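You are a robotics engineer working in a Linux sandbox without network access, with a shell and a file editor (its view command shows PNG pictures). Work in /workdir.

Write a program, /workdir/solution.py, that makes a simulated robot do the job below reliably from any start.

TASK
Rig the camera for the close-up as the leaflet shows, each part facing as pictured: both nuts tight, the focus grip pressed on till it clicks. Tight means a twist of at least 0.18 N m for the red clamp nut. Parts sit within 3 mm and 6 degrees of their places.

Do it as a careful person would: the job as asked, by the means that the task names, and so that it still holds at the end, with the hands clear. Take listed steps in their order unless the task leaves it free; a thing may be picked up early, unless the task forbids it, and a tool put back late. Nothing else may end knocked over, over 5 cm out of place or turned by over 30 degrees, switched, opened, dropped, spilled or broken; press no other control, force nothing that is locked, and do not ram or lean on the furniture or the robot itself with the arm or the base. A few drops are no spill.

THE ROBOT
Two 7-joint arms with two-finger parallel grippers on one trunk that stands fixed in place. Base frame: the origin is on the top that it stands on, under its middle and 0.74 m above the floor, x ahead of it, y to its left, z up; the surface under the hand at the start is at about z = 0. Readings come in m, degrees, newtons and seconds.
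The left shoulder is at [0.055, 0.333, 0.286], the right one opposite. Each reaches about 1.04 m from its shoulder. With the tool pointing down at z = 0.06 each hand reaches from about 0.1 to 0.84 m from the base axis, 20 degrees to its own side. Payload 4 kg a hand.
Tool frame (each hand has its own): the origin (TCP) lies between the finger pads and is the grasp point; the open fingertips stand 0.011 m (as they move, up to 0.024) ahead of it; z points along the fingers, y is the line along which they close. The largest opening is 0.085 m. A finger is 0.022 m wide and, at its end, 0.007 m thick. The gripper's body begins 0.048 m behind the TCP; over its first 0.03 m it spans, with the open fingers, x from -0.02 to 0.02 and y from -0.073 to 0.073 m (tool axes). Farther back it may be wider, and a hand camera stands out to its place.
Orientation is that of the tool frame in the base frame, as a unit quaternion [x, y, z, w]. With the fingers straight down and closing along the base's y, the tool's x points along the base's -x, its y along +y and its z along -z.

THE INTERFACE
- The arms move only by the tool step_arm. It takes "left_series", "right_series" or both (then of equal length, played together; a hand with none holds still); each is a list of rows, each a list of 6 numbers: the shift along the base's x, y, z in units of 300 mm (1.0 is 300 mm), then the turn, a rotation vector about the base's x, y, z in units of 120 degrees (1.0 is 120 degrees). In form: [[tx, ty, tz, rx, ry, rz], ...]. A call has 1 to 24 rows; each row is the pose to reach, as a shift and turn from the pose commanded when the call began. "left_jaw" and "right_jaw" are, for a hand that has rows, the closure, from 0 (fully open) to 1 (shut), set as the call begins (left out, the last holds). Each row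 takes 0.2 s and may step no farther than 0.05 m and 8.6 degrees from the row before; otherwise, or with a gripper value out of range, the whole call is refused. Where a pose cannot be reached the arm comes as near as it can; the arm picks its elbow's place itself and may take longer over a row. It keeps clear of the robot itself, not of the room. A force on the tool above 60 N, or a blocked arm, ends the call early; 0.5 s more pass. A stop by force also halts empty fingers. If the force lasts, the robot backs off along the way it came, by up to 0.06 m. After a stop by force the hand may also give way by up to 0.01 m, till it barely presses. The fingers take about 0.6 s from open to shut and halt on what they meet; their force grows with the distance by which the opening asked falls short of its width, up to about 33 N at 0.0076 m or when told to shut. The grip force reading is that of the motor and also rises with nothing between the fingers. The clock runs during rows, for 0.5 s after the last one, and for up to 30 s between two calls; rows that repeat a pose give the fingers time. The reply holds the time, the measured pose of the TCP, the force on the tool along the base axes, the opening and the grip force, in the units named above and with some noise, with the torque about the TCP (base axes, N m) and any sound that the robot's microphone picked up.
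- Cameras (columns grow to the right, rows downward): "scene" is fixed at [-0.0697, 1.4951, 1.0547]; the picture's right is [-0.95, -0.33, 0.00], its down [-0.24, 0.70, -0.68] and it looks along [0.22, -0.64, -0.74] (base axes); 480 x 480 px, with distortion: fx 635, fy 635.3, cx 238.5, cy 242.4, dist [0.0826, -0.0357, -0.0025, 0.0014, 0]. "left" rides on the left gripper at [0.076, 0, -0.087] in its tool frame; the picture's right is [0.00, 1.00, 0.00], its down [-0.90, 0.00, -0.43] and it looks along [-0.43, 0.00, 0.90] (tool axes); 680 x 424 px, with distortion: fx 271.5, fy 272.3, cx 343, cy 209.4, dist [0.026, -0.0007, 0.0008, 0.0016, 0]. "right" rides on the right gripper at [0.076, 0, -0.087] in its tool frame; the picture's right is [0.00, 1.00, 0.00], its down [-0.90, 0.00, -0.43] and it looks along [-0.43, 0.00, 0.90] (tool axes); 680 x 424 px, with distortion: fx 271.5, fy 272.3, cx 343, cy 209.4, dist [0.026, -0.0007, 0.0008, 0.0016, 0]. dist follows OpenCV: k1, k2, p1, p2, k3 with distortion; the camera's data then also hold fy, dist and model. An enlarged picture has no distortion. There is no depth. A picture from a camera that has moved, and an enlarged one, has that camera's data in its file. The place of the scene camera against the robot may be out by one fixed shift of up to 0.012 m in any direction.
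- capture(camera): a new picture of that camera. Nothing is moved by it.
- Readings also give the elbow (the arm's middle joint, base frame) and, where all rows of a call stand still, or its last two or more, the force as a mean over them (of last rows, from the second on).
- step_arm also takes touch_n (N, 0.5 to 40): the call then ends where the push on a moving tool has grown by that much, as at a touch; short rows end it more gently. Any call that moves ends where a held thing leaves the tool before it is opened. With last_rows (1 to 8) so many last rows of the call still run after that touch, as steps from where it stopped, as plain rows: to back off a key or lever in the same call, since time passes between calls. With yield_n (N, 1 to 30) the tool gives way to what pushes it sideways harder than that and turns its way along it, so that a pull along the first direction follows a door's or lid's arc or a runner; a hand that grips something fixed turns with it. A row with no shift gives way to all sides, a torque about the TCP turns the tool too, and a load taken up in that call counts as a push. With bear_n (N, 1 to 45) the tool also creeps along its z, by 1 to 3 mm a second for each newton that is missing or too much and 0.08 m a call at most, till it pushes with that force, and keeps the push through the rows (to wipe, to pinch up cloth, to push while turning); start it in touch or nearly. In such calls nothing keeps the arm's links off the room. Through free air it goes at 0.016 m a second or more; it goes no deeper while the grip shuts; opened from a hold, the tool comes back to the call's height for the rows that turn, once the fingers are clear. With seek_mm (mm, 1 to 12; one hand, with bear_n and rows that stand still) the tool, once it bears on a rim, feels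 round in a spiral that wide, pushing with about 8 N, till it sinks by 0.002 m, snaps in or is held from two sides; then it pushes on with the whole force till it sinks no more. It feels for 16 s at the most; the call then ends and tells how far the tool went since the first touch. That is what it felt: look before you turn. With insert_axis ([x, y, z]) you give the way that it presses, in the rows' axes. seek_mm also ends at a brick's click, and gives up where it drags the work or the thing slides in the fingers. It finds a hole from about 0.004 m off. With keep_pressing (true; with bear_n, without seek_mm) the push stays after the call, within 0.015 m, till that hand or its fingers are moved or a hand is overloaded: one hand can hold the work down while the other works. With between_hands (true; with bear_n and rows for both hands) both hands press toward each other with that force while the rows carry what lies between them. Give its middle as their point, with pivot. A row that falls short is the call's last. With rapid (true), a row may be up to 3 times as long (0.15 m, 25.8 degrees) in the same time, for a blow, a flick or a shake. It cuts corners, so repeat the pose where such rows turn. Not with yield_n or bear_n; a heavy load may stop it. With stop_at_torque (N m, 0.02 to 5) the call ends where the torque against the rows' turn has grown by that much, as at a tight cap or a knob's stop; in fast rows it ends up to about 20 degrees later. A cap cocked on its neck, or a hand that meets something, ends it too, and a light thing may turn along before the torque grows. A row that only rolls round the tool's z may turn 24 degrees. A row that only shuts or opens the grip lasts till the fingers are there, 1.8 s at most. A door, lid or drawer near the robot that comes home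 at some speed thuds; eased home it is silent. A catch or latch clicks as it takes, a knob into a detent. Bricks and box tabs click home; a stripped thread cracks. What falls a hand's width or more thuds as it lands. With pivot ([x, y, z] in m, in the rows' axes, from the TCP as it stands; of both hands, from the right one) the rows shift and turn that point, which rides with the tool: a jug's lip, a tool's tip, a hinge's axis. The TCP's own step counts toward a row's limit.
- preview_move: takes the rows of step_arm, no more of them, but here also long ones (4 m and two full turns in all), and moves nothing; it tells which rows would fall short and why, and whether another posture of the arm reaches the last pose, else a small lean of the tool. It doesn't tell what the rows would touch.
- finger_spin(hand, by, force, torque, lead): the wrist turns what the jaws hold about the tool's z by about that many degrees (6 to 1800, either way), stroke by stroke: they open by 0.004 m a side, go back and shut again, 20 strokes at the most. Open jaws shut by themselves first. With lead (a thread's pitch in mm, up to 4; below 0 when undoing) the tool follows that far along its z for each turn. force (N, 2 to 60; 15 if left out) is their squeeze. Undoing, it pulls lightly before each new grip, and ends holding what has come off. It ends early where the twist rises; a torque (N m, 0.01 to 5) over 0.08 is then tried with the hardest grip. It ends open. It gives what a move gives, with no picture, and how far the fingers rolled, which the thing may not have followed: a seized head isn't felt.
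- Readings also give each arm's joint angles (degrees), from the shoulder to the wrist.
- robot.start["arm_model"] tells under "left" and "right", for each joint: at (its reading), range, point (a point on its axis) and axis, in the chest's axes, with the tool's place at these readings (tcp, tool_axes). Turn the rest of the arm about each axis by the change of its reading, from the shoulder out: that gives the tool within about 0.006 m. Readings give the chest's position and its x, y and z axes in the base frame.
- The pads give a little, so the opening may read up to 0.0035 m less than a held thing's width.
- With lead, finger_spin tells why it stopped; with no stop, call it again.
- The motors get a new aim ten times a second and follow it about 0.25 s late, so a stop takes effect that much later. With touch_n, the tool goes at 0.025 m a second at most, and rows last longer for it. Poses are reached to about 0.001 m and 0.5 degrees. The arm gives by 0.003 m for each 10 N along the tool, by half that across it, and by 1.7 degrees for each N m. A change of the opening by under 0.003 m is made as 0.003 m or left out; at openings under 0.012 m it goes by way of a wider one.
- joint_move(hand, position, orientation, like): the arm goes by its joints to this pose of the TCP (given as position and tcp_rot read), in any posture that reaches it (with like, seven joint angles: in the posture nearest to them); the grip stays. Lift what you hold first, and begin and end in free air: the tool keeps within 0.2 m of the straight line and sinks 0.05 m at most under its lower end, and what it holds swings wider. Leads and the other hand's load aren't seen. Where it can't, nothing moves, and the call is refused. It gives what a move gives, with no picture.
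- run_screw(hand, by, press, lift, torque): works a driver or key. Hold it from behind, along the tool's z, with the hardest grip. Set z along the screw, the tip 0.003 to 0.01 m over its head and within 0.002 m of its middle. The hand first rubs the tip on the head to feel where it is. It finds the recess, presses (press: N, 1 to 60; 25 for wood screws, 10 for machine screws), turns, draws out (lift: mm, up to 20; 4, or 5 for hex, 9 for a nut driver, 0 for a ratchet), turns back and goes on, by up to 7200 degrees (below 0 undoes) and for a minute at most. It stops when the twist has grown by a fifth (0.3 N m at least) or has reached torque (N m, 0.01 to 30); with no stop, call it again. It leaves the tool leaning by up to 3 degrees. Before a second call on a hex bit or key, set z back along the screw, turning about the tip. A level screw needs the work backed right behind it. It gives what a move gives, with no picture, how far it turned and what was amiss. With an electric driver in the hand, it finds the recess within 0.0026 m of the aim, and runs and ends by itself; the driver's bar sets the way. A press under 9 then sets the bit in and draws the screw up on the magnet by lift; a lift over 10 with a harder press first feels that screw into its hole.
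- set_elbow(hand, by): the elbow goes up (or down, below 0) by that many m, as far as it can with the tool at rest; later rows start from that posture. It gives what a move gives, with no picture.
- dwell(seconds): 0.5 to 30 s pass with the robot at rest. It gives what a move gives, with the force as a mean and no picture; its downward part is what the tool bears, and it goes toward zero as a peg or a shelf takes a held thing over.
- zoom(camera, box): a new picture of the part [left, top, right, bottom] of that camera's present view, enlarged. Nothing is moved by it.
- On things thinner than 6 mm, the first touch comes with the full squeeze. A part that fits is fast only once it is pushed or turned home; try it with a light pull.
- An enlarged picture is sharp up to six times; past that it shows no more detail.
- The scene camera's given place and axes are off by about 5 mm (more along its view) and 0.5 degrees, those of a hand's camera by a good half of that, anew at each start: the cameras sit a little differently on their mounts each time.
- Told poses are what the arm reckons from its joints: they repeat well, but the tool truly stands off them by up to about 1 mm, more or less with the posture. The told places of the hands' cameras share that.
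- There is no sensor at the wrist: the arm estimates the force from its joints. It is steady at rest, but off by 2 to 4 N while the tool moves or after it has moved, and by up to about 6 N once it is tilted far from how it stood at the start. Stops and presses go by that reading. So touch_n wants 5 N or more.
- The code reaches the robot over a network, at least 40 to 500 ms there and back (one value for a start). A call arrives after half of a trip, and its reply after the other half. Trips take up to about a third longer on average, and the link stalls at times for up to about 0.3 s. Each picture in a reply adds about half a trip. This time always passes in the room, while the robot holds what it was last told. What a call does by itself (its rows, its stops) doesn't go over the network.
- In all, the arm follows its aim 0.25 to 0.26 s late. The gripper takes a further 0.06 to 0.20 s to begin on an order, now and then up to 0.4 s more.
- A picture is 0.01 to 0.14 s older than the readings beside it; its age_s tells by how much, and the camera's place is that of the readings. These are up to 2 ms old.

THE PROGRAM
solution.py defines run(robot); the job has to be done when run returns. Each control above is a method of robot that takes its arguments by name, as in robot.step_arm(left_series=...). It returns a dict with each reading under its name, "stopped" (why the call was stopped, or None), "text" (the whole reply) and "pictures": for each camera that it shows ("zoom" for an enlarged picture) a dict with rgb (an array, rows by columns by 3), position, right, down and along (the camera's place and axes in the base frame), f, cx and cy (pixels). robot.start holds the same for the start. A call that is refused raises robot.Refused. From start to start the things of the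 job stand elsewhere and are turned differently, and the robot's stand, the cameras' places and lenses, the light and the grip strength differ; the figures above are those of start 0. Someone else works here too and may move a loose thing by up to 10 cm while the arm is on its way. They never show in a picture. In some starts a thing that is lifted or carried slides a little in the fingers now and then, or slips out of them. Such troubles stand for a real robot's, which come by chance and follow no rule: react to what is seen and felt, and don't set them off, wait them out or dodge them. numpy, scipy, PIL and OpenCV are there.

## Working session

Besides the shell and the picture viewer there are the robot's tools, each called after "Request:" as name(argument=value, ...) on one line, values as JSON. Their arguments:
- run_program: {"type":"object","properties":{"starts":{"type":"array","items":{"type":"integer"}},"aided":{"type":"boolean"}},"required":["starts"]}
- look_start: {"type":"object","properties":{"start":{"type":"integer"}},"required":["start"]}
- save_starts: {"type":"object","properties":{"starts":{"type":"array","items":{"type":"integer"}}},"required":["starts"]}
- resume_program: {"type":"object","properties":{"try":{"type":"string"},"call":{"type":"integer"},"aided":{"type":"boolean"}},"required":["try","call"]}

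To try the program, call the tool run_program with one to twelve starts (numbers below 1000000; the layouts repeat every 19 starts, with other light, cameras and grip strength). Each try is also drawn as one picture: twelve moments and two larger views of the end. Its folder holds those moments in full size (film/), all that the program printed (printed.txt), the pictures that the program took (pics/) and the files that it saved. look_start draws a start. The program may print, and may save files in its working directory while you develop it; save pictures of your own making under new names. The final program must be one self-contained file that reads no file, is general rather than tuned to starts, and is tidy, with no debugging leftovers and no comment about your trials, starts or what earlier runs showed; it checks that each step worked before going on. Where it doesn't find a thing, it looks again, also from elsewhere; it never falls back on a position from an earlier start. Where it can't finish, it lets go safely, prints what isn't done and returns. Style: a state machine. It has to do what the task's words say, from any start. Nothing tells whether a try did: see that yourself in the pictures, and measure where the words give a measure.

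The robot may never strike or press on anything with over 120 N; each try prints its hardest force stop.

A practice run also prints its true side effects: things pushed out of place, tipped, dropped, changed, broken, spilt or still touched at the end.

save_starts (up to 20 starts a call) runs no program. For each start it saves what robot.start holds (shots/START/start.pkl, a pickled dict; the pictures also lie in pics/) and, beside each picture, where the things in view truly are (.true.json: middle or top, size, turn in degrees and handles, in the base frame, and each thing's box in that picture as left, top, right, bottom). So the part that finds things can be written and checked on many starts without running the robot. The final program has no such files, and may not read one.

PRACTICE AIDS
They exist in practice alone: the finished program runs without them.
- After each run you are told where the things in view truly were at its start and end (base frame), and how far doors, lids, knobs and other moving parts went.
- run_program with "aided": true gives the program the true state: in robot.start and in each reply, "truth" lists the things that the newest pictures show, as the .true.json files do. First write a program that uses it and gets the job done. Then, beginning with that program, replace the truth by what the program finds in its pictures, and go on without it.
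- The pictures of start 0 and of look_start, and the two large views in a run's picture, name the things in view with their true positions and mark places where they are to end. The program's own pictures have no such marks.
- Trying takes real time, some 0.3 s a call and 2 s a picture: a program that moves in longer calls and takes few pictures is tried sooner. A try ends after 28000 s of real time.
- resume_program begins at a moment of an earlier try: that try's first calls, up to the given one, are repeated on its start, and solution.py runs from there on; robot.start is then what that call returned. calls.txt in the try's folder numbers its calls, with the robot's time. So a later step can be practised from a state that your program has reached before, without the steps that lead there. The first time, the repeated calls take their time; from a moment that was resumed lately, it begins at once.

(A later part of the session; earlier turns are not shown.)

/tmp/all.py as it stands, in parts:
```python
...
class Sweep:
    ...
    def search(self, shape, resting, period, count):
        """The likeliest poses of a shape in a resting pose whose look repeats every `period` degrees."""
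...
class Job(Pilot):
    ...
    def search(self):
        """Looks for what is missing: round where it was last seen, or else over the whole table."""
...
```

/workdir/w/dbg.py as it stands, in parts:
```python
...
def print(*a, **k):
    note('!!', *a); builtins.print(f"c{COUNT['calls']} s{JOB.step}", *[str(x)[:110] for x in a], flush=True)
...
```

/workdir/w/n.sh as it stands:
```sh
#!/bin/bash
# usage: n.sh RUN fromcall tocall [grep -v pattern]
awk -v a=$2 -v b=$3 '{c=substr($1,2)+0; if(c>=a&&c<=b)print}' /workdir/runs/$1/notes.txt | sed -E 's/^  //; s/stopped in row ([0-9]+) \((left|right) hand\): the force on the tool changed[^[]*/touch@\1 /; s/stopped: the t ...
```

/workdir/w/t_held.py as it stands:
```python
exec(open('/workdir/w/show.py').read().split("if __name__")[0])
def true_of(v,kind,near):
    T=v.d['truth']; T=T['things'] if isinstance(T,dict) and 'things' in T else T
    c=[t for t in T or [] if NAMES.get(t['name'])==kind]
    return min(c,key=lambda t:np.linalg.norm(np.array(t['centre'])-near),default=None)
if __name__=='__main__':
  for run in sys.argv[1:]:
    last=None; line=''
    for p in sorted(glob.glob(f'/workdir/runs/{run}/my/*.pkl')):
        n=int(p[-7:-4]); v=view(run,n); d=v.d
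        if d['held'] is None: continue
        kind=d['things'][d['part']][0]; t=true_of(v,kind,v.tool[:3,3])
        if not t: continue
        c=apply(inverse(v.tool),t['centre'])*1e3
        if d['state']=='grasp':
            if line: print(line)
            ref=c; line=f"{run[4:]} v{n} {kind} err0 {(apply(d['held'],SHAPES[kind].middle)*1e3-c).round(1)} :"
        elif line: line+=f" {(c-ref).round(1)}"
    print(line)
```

View /workdir/w/a.png

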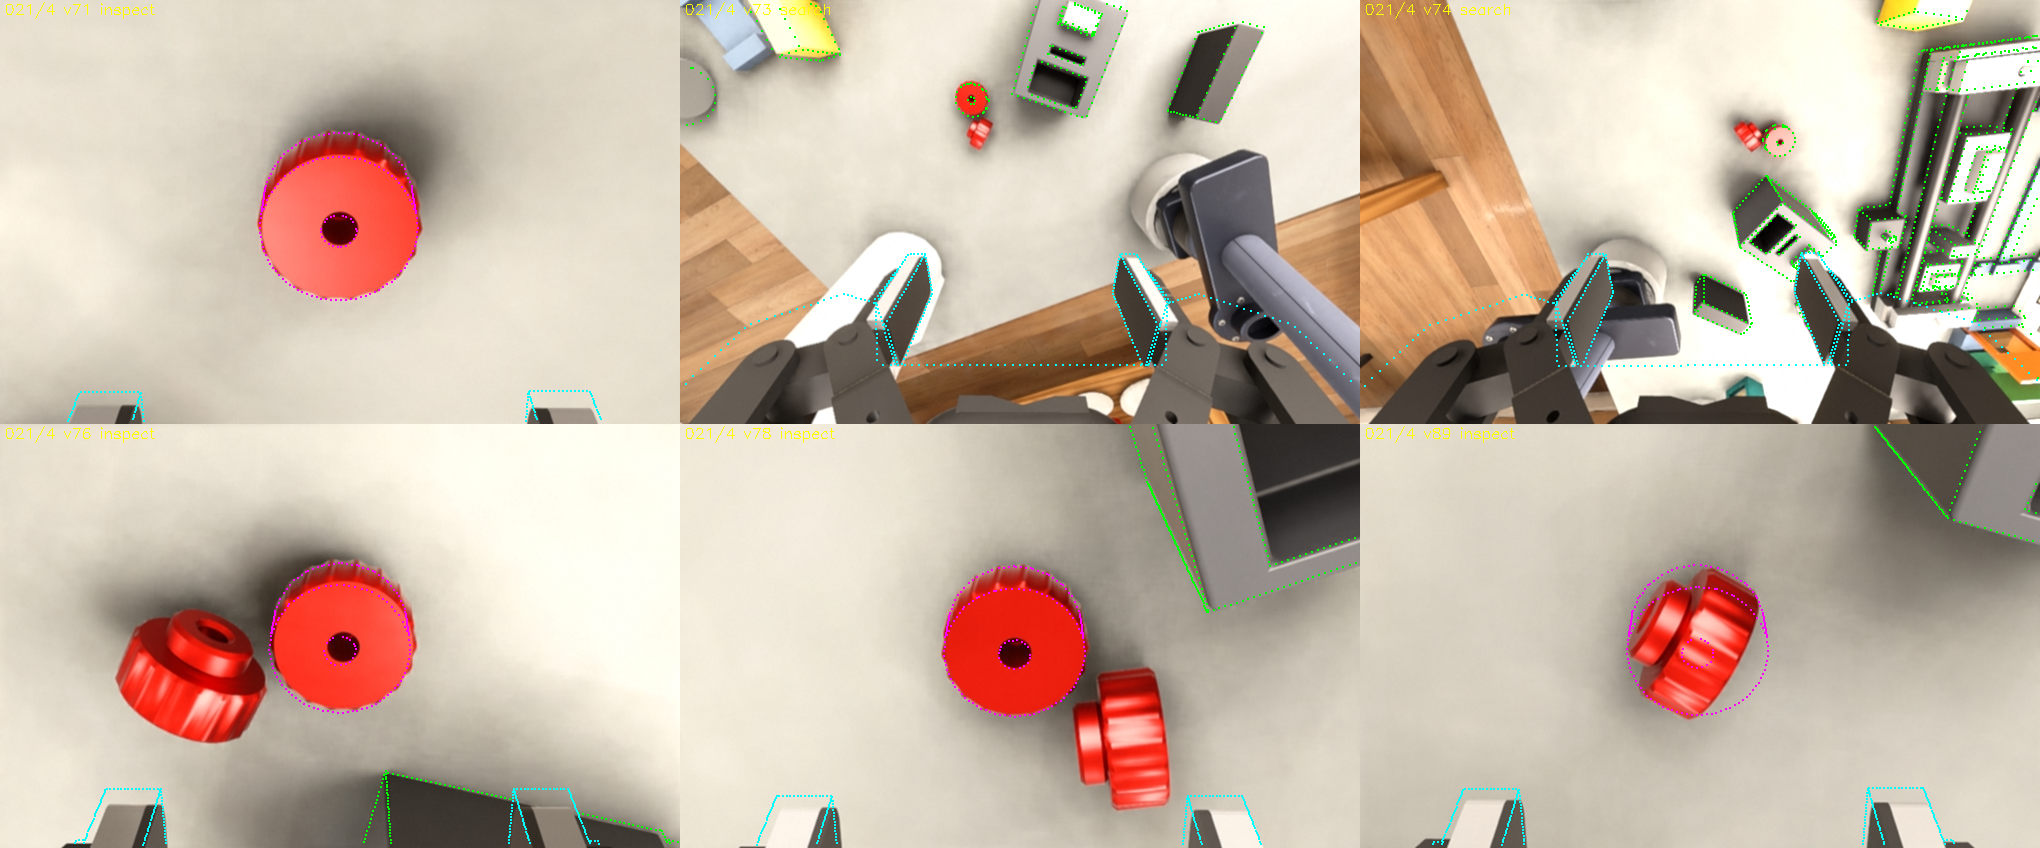

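```bash
cd /workdir; w/n.sh 021_start7 405 999 "sled|spin|load|in hand|host"; echo; w/n.sh 021_start8 235 300 "spin"; grep -E "^(25[5-9]|26[0-6]|28[3-5]) " runs/021_start8/log.txt | grep -v zoom | cut -c1-330; echo;  w/n.sh 021_start2 243 262 "load|sled";  grep -E "^(24[5-8]) " runs/021_start2/log.txt | cut -c1-250; echo; grep -E "^(13[2-9]|140) " runs/021_start5/log.txt | cut -c1-420
```

```text
c405 v126 == t=1061 step 14 bar right p-12 w26 open 44/34 cost 1.4 
c410 v128 inspect [e0.85 c0.65 x2.0 s0.61] [e0.87 c0.70 x1.0 s0.62] (0.0011 0.219) [112 85.9 0.1]
c413 v128 gripped None 0.0260 40.600 [0.3 -0.1 -0.3 -0.9 3 -0.7]
c423 v132 inserted 0 None [-0.2 0.7 0.2 3 -2 3.1] [-1.4, -1.0, -0.1]
c428 v134 verify [e0.81 c0.64 x2.0 s0.57] [0.2 0.1 -0.2] [0.3 -0.2 0.5]
c430 v134 == t=1102 step 15 microphone left p0 w24 open 42/32 cost 0.0 
c435 v136 inspect [e0.65 c0.90 x2.0 s0.58] [e0.62 c0.87 x1.0 s0.51] (0.0012 1.102) [346.3 -156.4 0.3]
c438 v136 gripped None 0.0000 32.800 [-0.1 -0.2 0.1 0 0 -0.5]
c438 v136 !! grasp: the fingers did not close on the microphone
c440 v136 == t=1124 step 15 microphone left p0 w24 open 42/32 cost 0.0 
c444 v138 inspect [e0.07 c0.30 x2.0 s0.03] [e0.06 c0.30 x1.0 s0.03] (0.0178 31.379) [357.3 -170.4 0.3]
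c444 v138 !! the microphone is not where it was
c451 v141 searched near microphone 0
c451 v141 == t=1146 step 15 microphone left p0 w24 open 42/32 cost 0.0 
c455 v143 inspect [e0.60 c0.91 x2.0 s0.54] [e0.54 c0.87 x1.0 s0.45] (0.0005 0.0860) [304.8 -207.2 0.3]
c458 v143 gripped None 0.0240 41.300 [0 0.3 0.4 -3.7 -1.5 -0.4]
c469 v147 inserted 0 touch@9 [0.6 -0.1 9.6 0.7 -0.8 2.9] [0.7, 0.2, 0.6]
c474 v148 inserted 1 touch@8 [0.3 0.1 9.7 0.2 -0.8 -5.4] [0.1, 1.3, 1.5]
c477 v148 inserted 2 None [0.1 0.2 -0.1 3 -0.6 5.9] [0.9, 3.3, 0.8]
c480 v149 verify [e0.73 c0.89 x1.0 s0.61] [0.1 0.1 0.4] [0.4 -0.1 0]
c480 v149 == t=1186 step 16 floodlight left p0 w54 open 72/62 cost 0.0 
c484 v151 inspect [e0.91 c0.96 x2.0 s0.84] [e0.90 c0.97 x1.0 s0.81] (0.0004 0.257) [220 -141.8 0.3]
c487 v151 gripped None 0.0540 40.800 [-0.1 -0.2 -0.1 -2.7 3.8 2.2]
c497 v155 inserted 0 None [-0.5 0.1 0 -1.1 -3.9 3.4] [-0.6, 0.3, -0.5]
c502 v157 verify [e0.90 c0.96 x2.0 s0.83] [-0.4 0.4 0.6] [0.1 0.5 -0.1]
c502 v157 == t=1219 step 17 monitor left p-12 w68 open 85/76 cost 0.8 
c507 v159 inspect [e0.68 c0.94 x2.0 s0.62] [e0.98 c0.93 x1.0 s0.84] (0.0005 0.596) [23.8 -95 0.2]
c510 v159 gripped None 0.0680 40.400 [0.1 0 0.1 1.4 -3 -5.1]
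c520 v163 inserted 0 None [1.5 -0.1 2.2 0.5 -7.1 -1.1] [2.3, 0.4, 4.0]
c521 v163 HEARD release heard: thud
c523 v164 verify [e0.35 c0.51 x1.0 s0.21] [-0.2 0.1 -1.5] [0.7 1.1 0.9]
c523 v164 == t=1254 step 18 diffuser left p0 w4 open 22/12 cost 0.0 
c527 v166 inspect [e0.79 c0.72 x1.9 s0.60] [e0.95 c0.76 x1.0 s0.72] (0.0011 1.396) [485 -118.8 4.2]
c530 v166 gripped None 0.0040 37.000 [0.1 0 -0.6 -2 0 -4.2]
c540 v170 inserted 0 None [-0.1 -0.1 0.3 -2.9 0.4 -3.9] [-0.3, 0.6, -1.1]
c543 v171 verify [e0.95 c0.85 x0.6 s0.74] [-0.1 -0.2 -1.6] [0 0.6 -0.3]
c543 v171 !! the camera is rigged

c235 v70 in hand [e0.79 c0.80 x1.0 s0.62] [-0.7 0.3 -0.1] [0.1 -0.9 -0.1]
c238 v71 load [e0.58 c0.85 x1.0 s0.47] [e0.70 c0.86 x1.0 s0.57] [-1.1 0.1 0.8] [0 -2.5 0]
c241 v72 load [e0.48 c0.74 x1.0 s0.36] [e0.68 c0.73 x1.0 s0.50] [1.6 0.1 -1.5] [0 1.5 0]
c243 v72 inserted 0 None [0 -0.2 1.1 -0.4 1.8 -2.5] [1.6, -0.3, 3.2]
c245 v72 == t=870 step 6 grip left p0 w31 open 49/39 cost 0.0 
c247 v73 inspect [e0.90 c0.77 x1.0 s0.69] [e0.90 c0.77 x1.0 s0.69] (0.0008 1.152) [95.6 -156.5 0]
c250 v73 gripped None 0.0313 35.800 [-0.2 0 -0.2 -2.4 3.2 0.9]
c251 v74 in hand [e0.86 c0.48 x1.0 s0.50] [-0.2 0.1 0] [0 -0.1 0]
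c254 v75 load [e0.77 c0.75 x1.0 s0.58] [e0.82 c0.77 x1.0 s0.63] [-0.6 0 0.5] [0 -0.6 0]
c255 v76 sled 0.738 [0 -0.6 0.4 1 0.4 1.1]
c258 v77 load [e0.80 c0.69 x1.0 s0.57] [e0.84 c0.70 x1.0 s0.60] [-0.3 0.2 0.2] [0 -0.4 0]
c258 v77 sled 0.844 [-0.1 0.2 0.2 0.3 -0.5 0.8]
c260 v77 inserted 0 touch@10 [0.4 0 1.2 0.8 1.8 -1.1] [1.2, -0.1, 2.1]
c261 v77 HEARD press heard: snap
c261 v77 pressed [0.4 0 -4 0.8 -6.2 -3.1] heard: snap
c264 v77 !! release: the left arm stopped: it fell short
c266 v77 == t=909 step 6 grip left p0 w31 open 49/39 cost 0.0 
c268 v78 inspect [e0.86 c0.95 x1.0 s0.76] [e0.86 c0.95 x1.0 s0.76] (0.0000 1.633) [302.1 140.3 30.2]
c271 v78 gripped None 0.0308 36.300 [-0.6 -0.3 0.4 -1 -0.7 -0.5]
c272 v79 in hand [e0.91 c0.68 x1.0 s0.64] [-0.5 0.3 0.1] [0.1 0 0]
c275 v80 load [e0.41 c0.51 x1.0 s0.25] [e0.44 c0.56 x1.0 s0.27] [-2.6 0.2 4.5] [0 0.8 0]
c276 v81 sled 0.189 [-0.6 -0.1 0 0.1 -0.2 -5.1]
c282 v84 find sled 0.196 [139.9 -137.2 -0.2 1 -1.5 3034.7]
c282 v84 !! carry: the sled is not in sight
c285 v84 HEARD carry heard: thud | stops so far: 1, the hardest at 68 N | stopped in row 10 (left hand): the force on the tool passed its limit at 68 N (the readings are 
c285 v84 !! carry: the left arm stopped: stopped in row 10 (left hand): the force on the tool passed its limit at 68 N (the readings are from after the stop); the command
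c293 v87 searched near grip 1
256 t=891.6 carry step_arm {'left_series': 1} p=[0.302, 0.1397, 0.0922] F=[1.0, -0.3, 0.5] w=0.0313 q=[-1.7, 33.6, -54.5, 127.8, 44.0, 40.3, 95.7] 
257 t=893.0 align step_arm {'left_series': 3, 'touch_n': 7.0} p=[0.3019, 0.1395, 0.0785] F=[1.3, -1.1, 0.7] w=0.0313 q=[0.4, 35.0, -51.8, 128.7, 46.9, 37.9, 93.1] 
259 t=894.5 insert step_arm {'left_series': 1} p=[0.3016, 0.1405, 0.0768] F=[1.5, -1.4, 0.5] w=0.0313 q=[0.6, 35.1, -51.4, 129.0, 47.3, 37.6, 92.8] 
260 t=897.5 insert step_arm {'left_series': 10, 'touch_n': 7.0} p=[0.3024, 0.1402, 0.0605] F=[1.2, -0.1, 2.1] w=0.0313 q=[3.2, 36.9, -48.0, 129.7, 50.9, 35.0, 89.7] stopped in row 10 (left hand): the force on the tool changed by as much as was asked; the commanded pose now lies on the row's line, as far along as the tool got
261 t=901.5 press step_arm {'left_series': 16, 'touch_n': 32} p=[0.3024, 0.1402, 0.0553] F=[-0.2, 3.2, 30.3] w=0.0308 q=[4.4, 37.2, -46.5, 130.2, 52.6, 33.8, 88.3] heard: snap
262 t=902.4 press step_arm {'left_series': 1} p=[0.3024, 0.1402, 0.0553] F=[2.4, 3.2, 18.4] w=0.0308 q=[4.4, 37.2, -46.5, 130.2, 52.6, 33.8, 88.2] 
263 t=903.9 release step_arm {'left_series': 1, 'left_jaw': 0.54} p=[0.3023, 0.1402, 0.0553] F=[1.7, -0.2, 1.2] w=0.0391 q=[4.3, 37.2, -46.6, 130.3, 52.6, 33.7, 88.2] 
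264 t=905.8 release step_arm {'left_series': 6} p=[0.3017, 0.1399, 0.1292] F=[1.3, 0.0, -0.7] w=0.0391 q=[-7.7, 29.9, -61.5, 124.9, 36.7, 46.3, 101.8] 
265 t=906.9 recover step_arm {'left_series': 1, 'left_jaw': 0.4} p=[0.3013, 0.14, 0.1289] F=[1.8, -0.5, 0.0] w=0.0513 q=[-7.7, 30.0, -61.5, 124.9, 36.7, 46.3, 101.8] 
266 t=908.7 recover step_arm {'left_series': 5} p=[0.3019, 0.1402, 0.1889] F=[0.1, -0.2, -0.7] w=0.0513 q=[-17.0, 24.1, -71.3, 119.3, 27.5, 55.9, 110.5] 
283 t=938.2 recover step_arm {'left_series': 1} p=[0.353, 0.1606, 0.2554] F=[1.0, -0.1, -25.0] w=0.0304 q=[8.5, 9.0, -24.4, 107.7, 4.1, 64.2, -84.3] 
284 t=943.2 carry step_arm {'left_series': 20} p=[0.3206, 0.1455, 0.1655] F=[0.5, -1.5, -21.9] w=0.0304 q=[-6.3, 21.8, -52.9, 119.5, 22.4, 49.9, 39.2] 
285 t=946.0 carry step_arm {'left_series': 12} p=[0.3093, 0.1289, 0.1647] F=[1.2, -1.4, 0.5] w=0.0 q=[-14.4, 29.7, -71.1, 120.8, 34.8, 52.6, 87.1] heard: thud | stops so far: 1, the hardest at 68 N | stopped in row 10 (left hand): the force on the tool passed its limit at 68 N (the readings are from after the stop); the commande

c245 v70 inserted 2 None [-0.6 0 0.5 -1.3 1.4 -0.3] [-2.0, -2.0, 1.8]
c246 v70 HEARD press heard: snap
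c246 v70 pressed [-0.9 0.5 -6.5 0.1 -0.1 2.6] heard: snap
c247 v70 !! press: the left arm stopped: it fell short
c248 v70 HEARD recover heard: pop
c256 v73 inserted 0 touch@8 [0.1 0.2 10.4 -4.2 5 -4.5] [0.7, -0.6, -0.2]
c261 v74 inserted 1 touch@9 [0.4 0 9.5 0.1 -1.6 3.2] [-0.2, -0.1, -0.1]
245 t=892.2 insert step_arm {'left_series': 9, 'touch_n': 7.0} p=[0.3021, 0.5388, 0.0605] F=[-2.0, -2.0, 1.8] w=0.0319 q=[-32.3, 27.7, 11.1, 129.2, -12.0, 24.0, -37.0] 
246 t=896.2 press step_arm {'left_series': 15, 'touch_n': 32} p=[0.3018, 0.5393, 0.0535] F=[-5.9, -3.3, 17.8] w=0.0319 q=[-32.8, 28.8, 10.5, 129.7, -12.6, 22.3, -36.5] heard: snap
247 t=897.7 press step_arm {'left_series': 2} p=[0.3019, 0.5393, 0.0535] F=[-6.4, -1.1, 3.3] w=0.0319 q=[-32.7, 28.8, 10.6, 129.6, -12.6, 22.4, -36.6] 
248 t=899.7 recover step_arm {'left_series': 5} p=[0.3037, 0.5383, 0.0919] F=[-0.4, -1.3, -1.4] w=0.0319 q=[-29.9, 22.8, 13.6, 127.8, -10.0, 30.1, -38.9] heard: pop

132 t=278.9 verify zoom {'camera': 'left', 'box': [161, 72, 526, 300]} p=[0.3679, 0.194, 0.1505] F=[-1.4, -0.9, 0.2] w=0.032 q=[45.1, 17.0, 26.6, 121.4, -10.9, 43.1, -11.7] 
133 t=284.8 choose step_arm {'left_series': 18, 'left_jaw': 0.0} p=[0.0073, 0.6253, 0.3606] F=[-0.3, 0.5, 0.3] w=0.0851 q=[-16.7, -13.3, 69.4, 100.0, 12.4, 84.6, -15.6] 
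134 t=290.0 choose step_arm {'right_series': 20, 'right_jaw': 0.0} p=[0.4187, -0.044, 0.1553] F=[1.0, 1.5, -2.2] w=0.0851 q=[175.5, -51.3, 105.5, 98.6, 51.9, 72.8, -161.3] 
135 t=291.7 choose step_arm {'right_series': 3, 'right_jaw': 0.0} p=[0.4141, -0.0349, 0.1521] F=[0.0, 1.0, -1.4] w=0.0851 q=[175.4, -61.8, 92.6, 98.4, 62.1, 83.8, -170.7] right hand out of reach, approached as far as the arm can: row 1 (row 1: joint 1 at its end (1 is at the shoulder); short by 0.032 m and 1.0 degrees)
136 t=292.9 recover step_arm {'right_series': 1, 'right_jaw': 0.0} p=[0.4141, -0.0349, 0.1522] F=[-0.2, 1.3, -1.1] w=0.0851 q=[175.4, -61.8, 92.6, 98.4, 62.1, 83.8, -170.7] 
137 t=294.7 recover step_arm {'right_series': 4} p=[0.4139, -0.0358, 0.2127] F=[0.4, 0.0, -0.5] w=0.0851 q=[174.7, -54.7, 91.6, 93.2, 54.6, 86.9, -165.5] 
138 t=296.1 choose step_arm {'right_series': 4, 'right_jaw': 0.0} p=[0.4134, -0.0312, 0.2084] F=[0.7, 0.3, -1.8] w=0.0851 q=[175.4, -56.0, 90.9, 93.1, 55.8, 87.5, -167.0] right hand out of reach, approached as far as the arm can: row 1 (row 1: joint 1 at its end (1 is at the shoulder); short by 0.031 m and 0.0 degrees)
139 t=297.3 recover step_arm {'right_series': 1, 'right_jaw': 0.0} p=[0.4134, -0.0314, 0.2083] F=[0.8, -0.6, -0.8] w=0.0851 q=[175.4, -56.0, 91.0, 93.1, 55.8, 87.4, -167.1] 
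140 t=299.2 recover step_arm {'right_series': 5} p=[0.4133, -0.0315, 0.2694] F=[0.9, -0.3, -0.7] w=0.0851 q=[175.4, -49.5, 90.8, 86.3, 49.3, 91.8, -161.7] 
```

```bash
cd /workdir
grep -h -B1 set_elbow runs/021_start*/log.txt | sed -E 's/ p=.*q=/ q=/' | cut -c1-200 | head -12; grep -c set_elbow runs/021_start*/log.txt; w/n.sh 021_start7 508 520 | grep -E "load|hand|host|sled"; python3 - <<'EOF'
import re,glob,numpy as np
for f in sorted(glob.glob('/workdir/runs/021_start*/log.txt')):
    q=np.array([eval(re.search(r'q=(\[.*?\])',l).group(1)) for l in open(f)])
    print(f[18:24], 'max|q|',np.abs(q).max(0), 'q3>45:',(abs(q[:,2])>45).mean().round(2), 'oor',sum('out of reach' in l for l in open(f)))
EOF
python3 w/show.py -r 021_start1 86 88 93 108 110 130 132 148 155
```

```text
131 t=242.6 carry step_arm {'left_series': 20} q=[-25.3, 57.8, 65.5, 79.4, -52.4, 75.7, -87.2] 
132 t=245.0 carry set_elbow {'hand': 'left', 'by': 0.08} q=[-45.3, 44.8, 20.4, 78.4, -16.3, 59.8, -111.3] 
--
106 t=222.8 choose step_arm {'right_series': 3, 'right_jaw': 0.0} q=[-93.4, -50.8, -114.9, 92.1, -48.4, 69.6, -93.1] 
107 t=225.7 choose set_elbow {'hand': 'right', 'by': 0.08} q=[-121.9, -35.6, -168.0, 93.3, -8.6, 52.1, -124.7] 
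--
118 t=246.8 choose step_arm {'right_series': 4, 'right_jaw': 0.0} q=[-89.4, -48.5, -99.2, 83.0, -47.8, 87.5, -48.8] 
119 t=250.1 choose set_elbow {'hand': 'right', 'by': 0.1} q=[-122.2, -27.7, -168.4, 84.2, -5.7, 68.5, -82.1] 
--
336 t=1057.6 carry step_arm {'left_series': 16} q=[9.7, 49.9, -71.3, 76.6, 34.7, 87.7, 103.2] 
337 t=1060.4 carry set_elbow {'hand': 'left', 'by': 0.08} q=[32.2, 33.0, -17.6, 77.8, 0.2, 78.8, 131.9] 
--
runs/021_start0/log.txt:1
runs/021_start1/log.txt:3
runs/021_start2/log.txt:2
runs/021_start3/log.txt:1
runs/021_start4/log.txt:2
runs/021_start5/log.txt:1
runs/021_start7/log.txt:2
runs/021_start8/log.txt:1
c511 v160 in hand [e0.97 c0.93 x1.0 s0.84] [0.4 0.1 -0.2] [0 1.1 -0.1]
c514 v161 load [e0.96 c0.92 x1.0 s0.82] [e0.97 c0.91 x1.0 s0.82] [0.2 0.1 -0.2] [-0.1 0.5 0.1]
c515 v162 sled 0.762 [0.1 -0.3 -0.4 -0.6 1.3 1.6]
c518 v163 load [e0.73 c0.91 x1.0 s0.62] [e0.95 c0.90 x1.0 s0.81] [-8.1 0 5.4] [-0.1 -5.2 0.1]
c518 v163 sled 0.766 [0.2 0.1 0 -0.1 -2 0.7]
c518 v163 host 0.753 [-0.1 0.1 0 -0.1 -1.1 1.5]
start0 max|q| [ 88.2  57.8 115.7 134.9  52.4  96.1 135.9] q3>45: 0.06 oor 0
start1 max|q| [153.8  70.1 168.4 142.6  58.1  95.7 161.6] q3>45: 0.25 oor 0
start2 max|q| [122.5  69.1  85.6 142.3  56.1  95.6 146.1] q3>45: 0.12 oor 0
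start3 max|q| [ 73.7  52.1  77.4 136.3  56.1  89.7 136.7] q3>45: 0.06 oor 0
start4 max|q| [112.6  74.   75.3 142.   57.1 100.  162.1] q3>45: 0.18 oor 0
start5 max|q| [175.7  67.3 105.5 127.1  62.1 104.2 175.6] q3>45: 0.34 oor 8
start7 max|q| [ 96.2  62.   72.5 141.9  64.4 100.3 163.2] q3>45: 0.09 oor 0
start8 max|q| [115.2  68.3  93.5 142.3  52.6  95.8 160.2] q3>45: 0.2 oor 0
```

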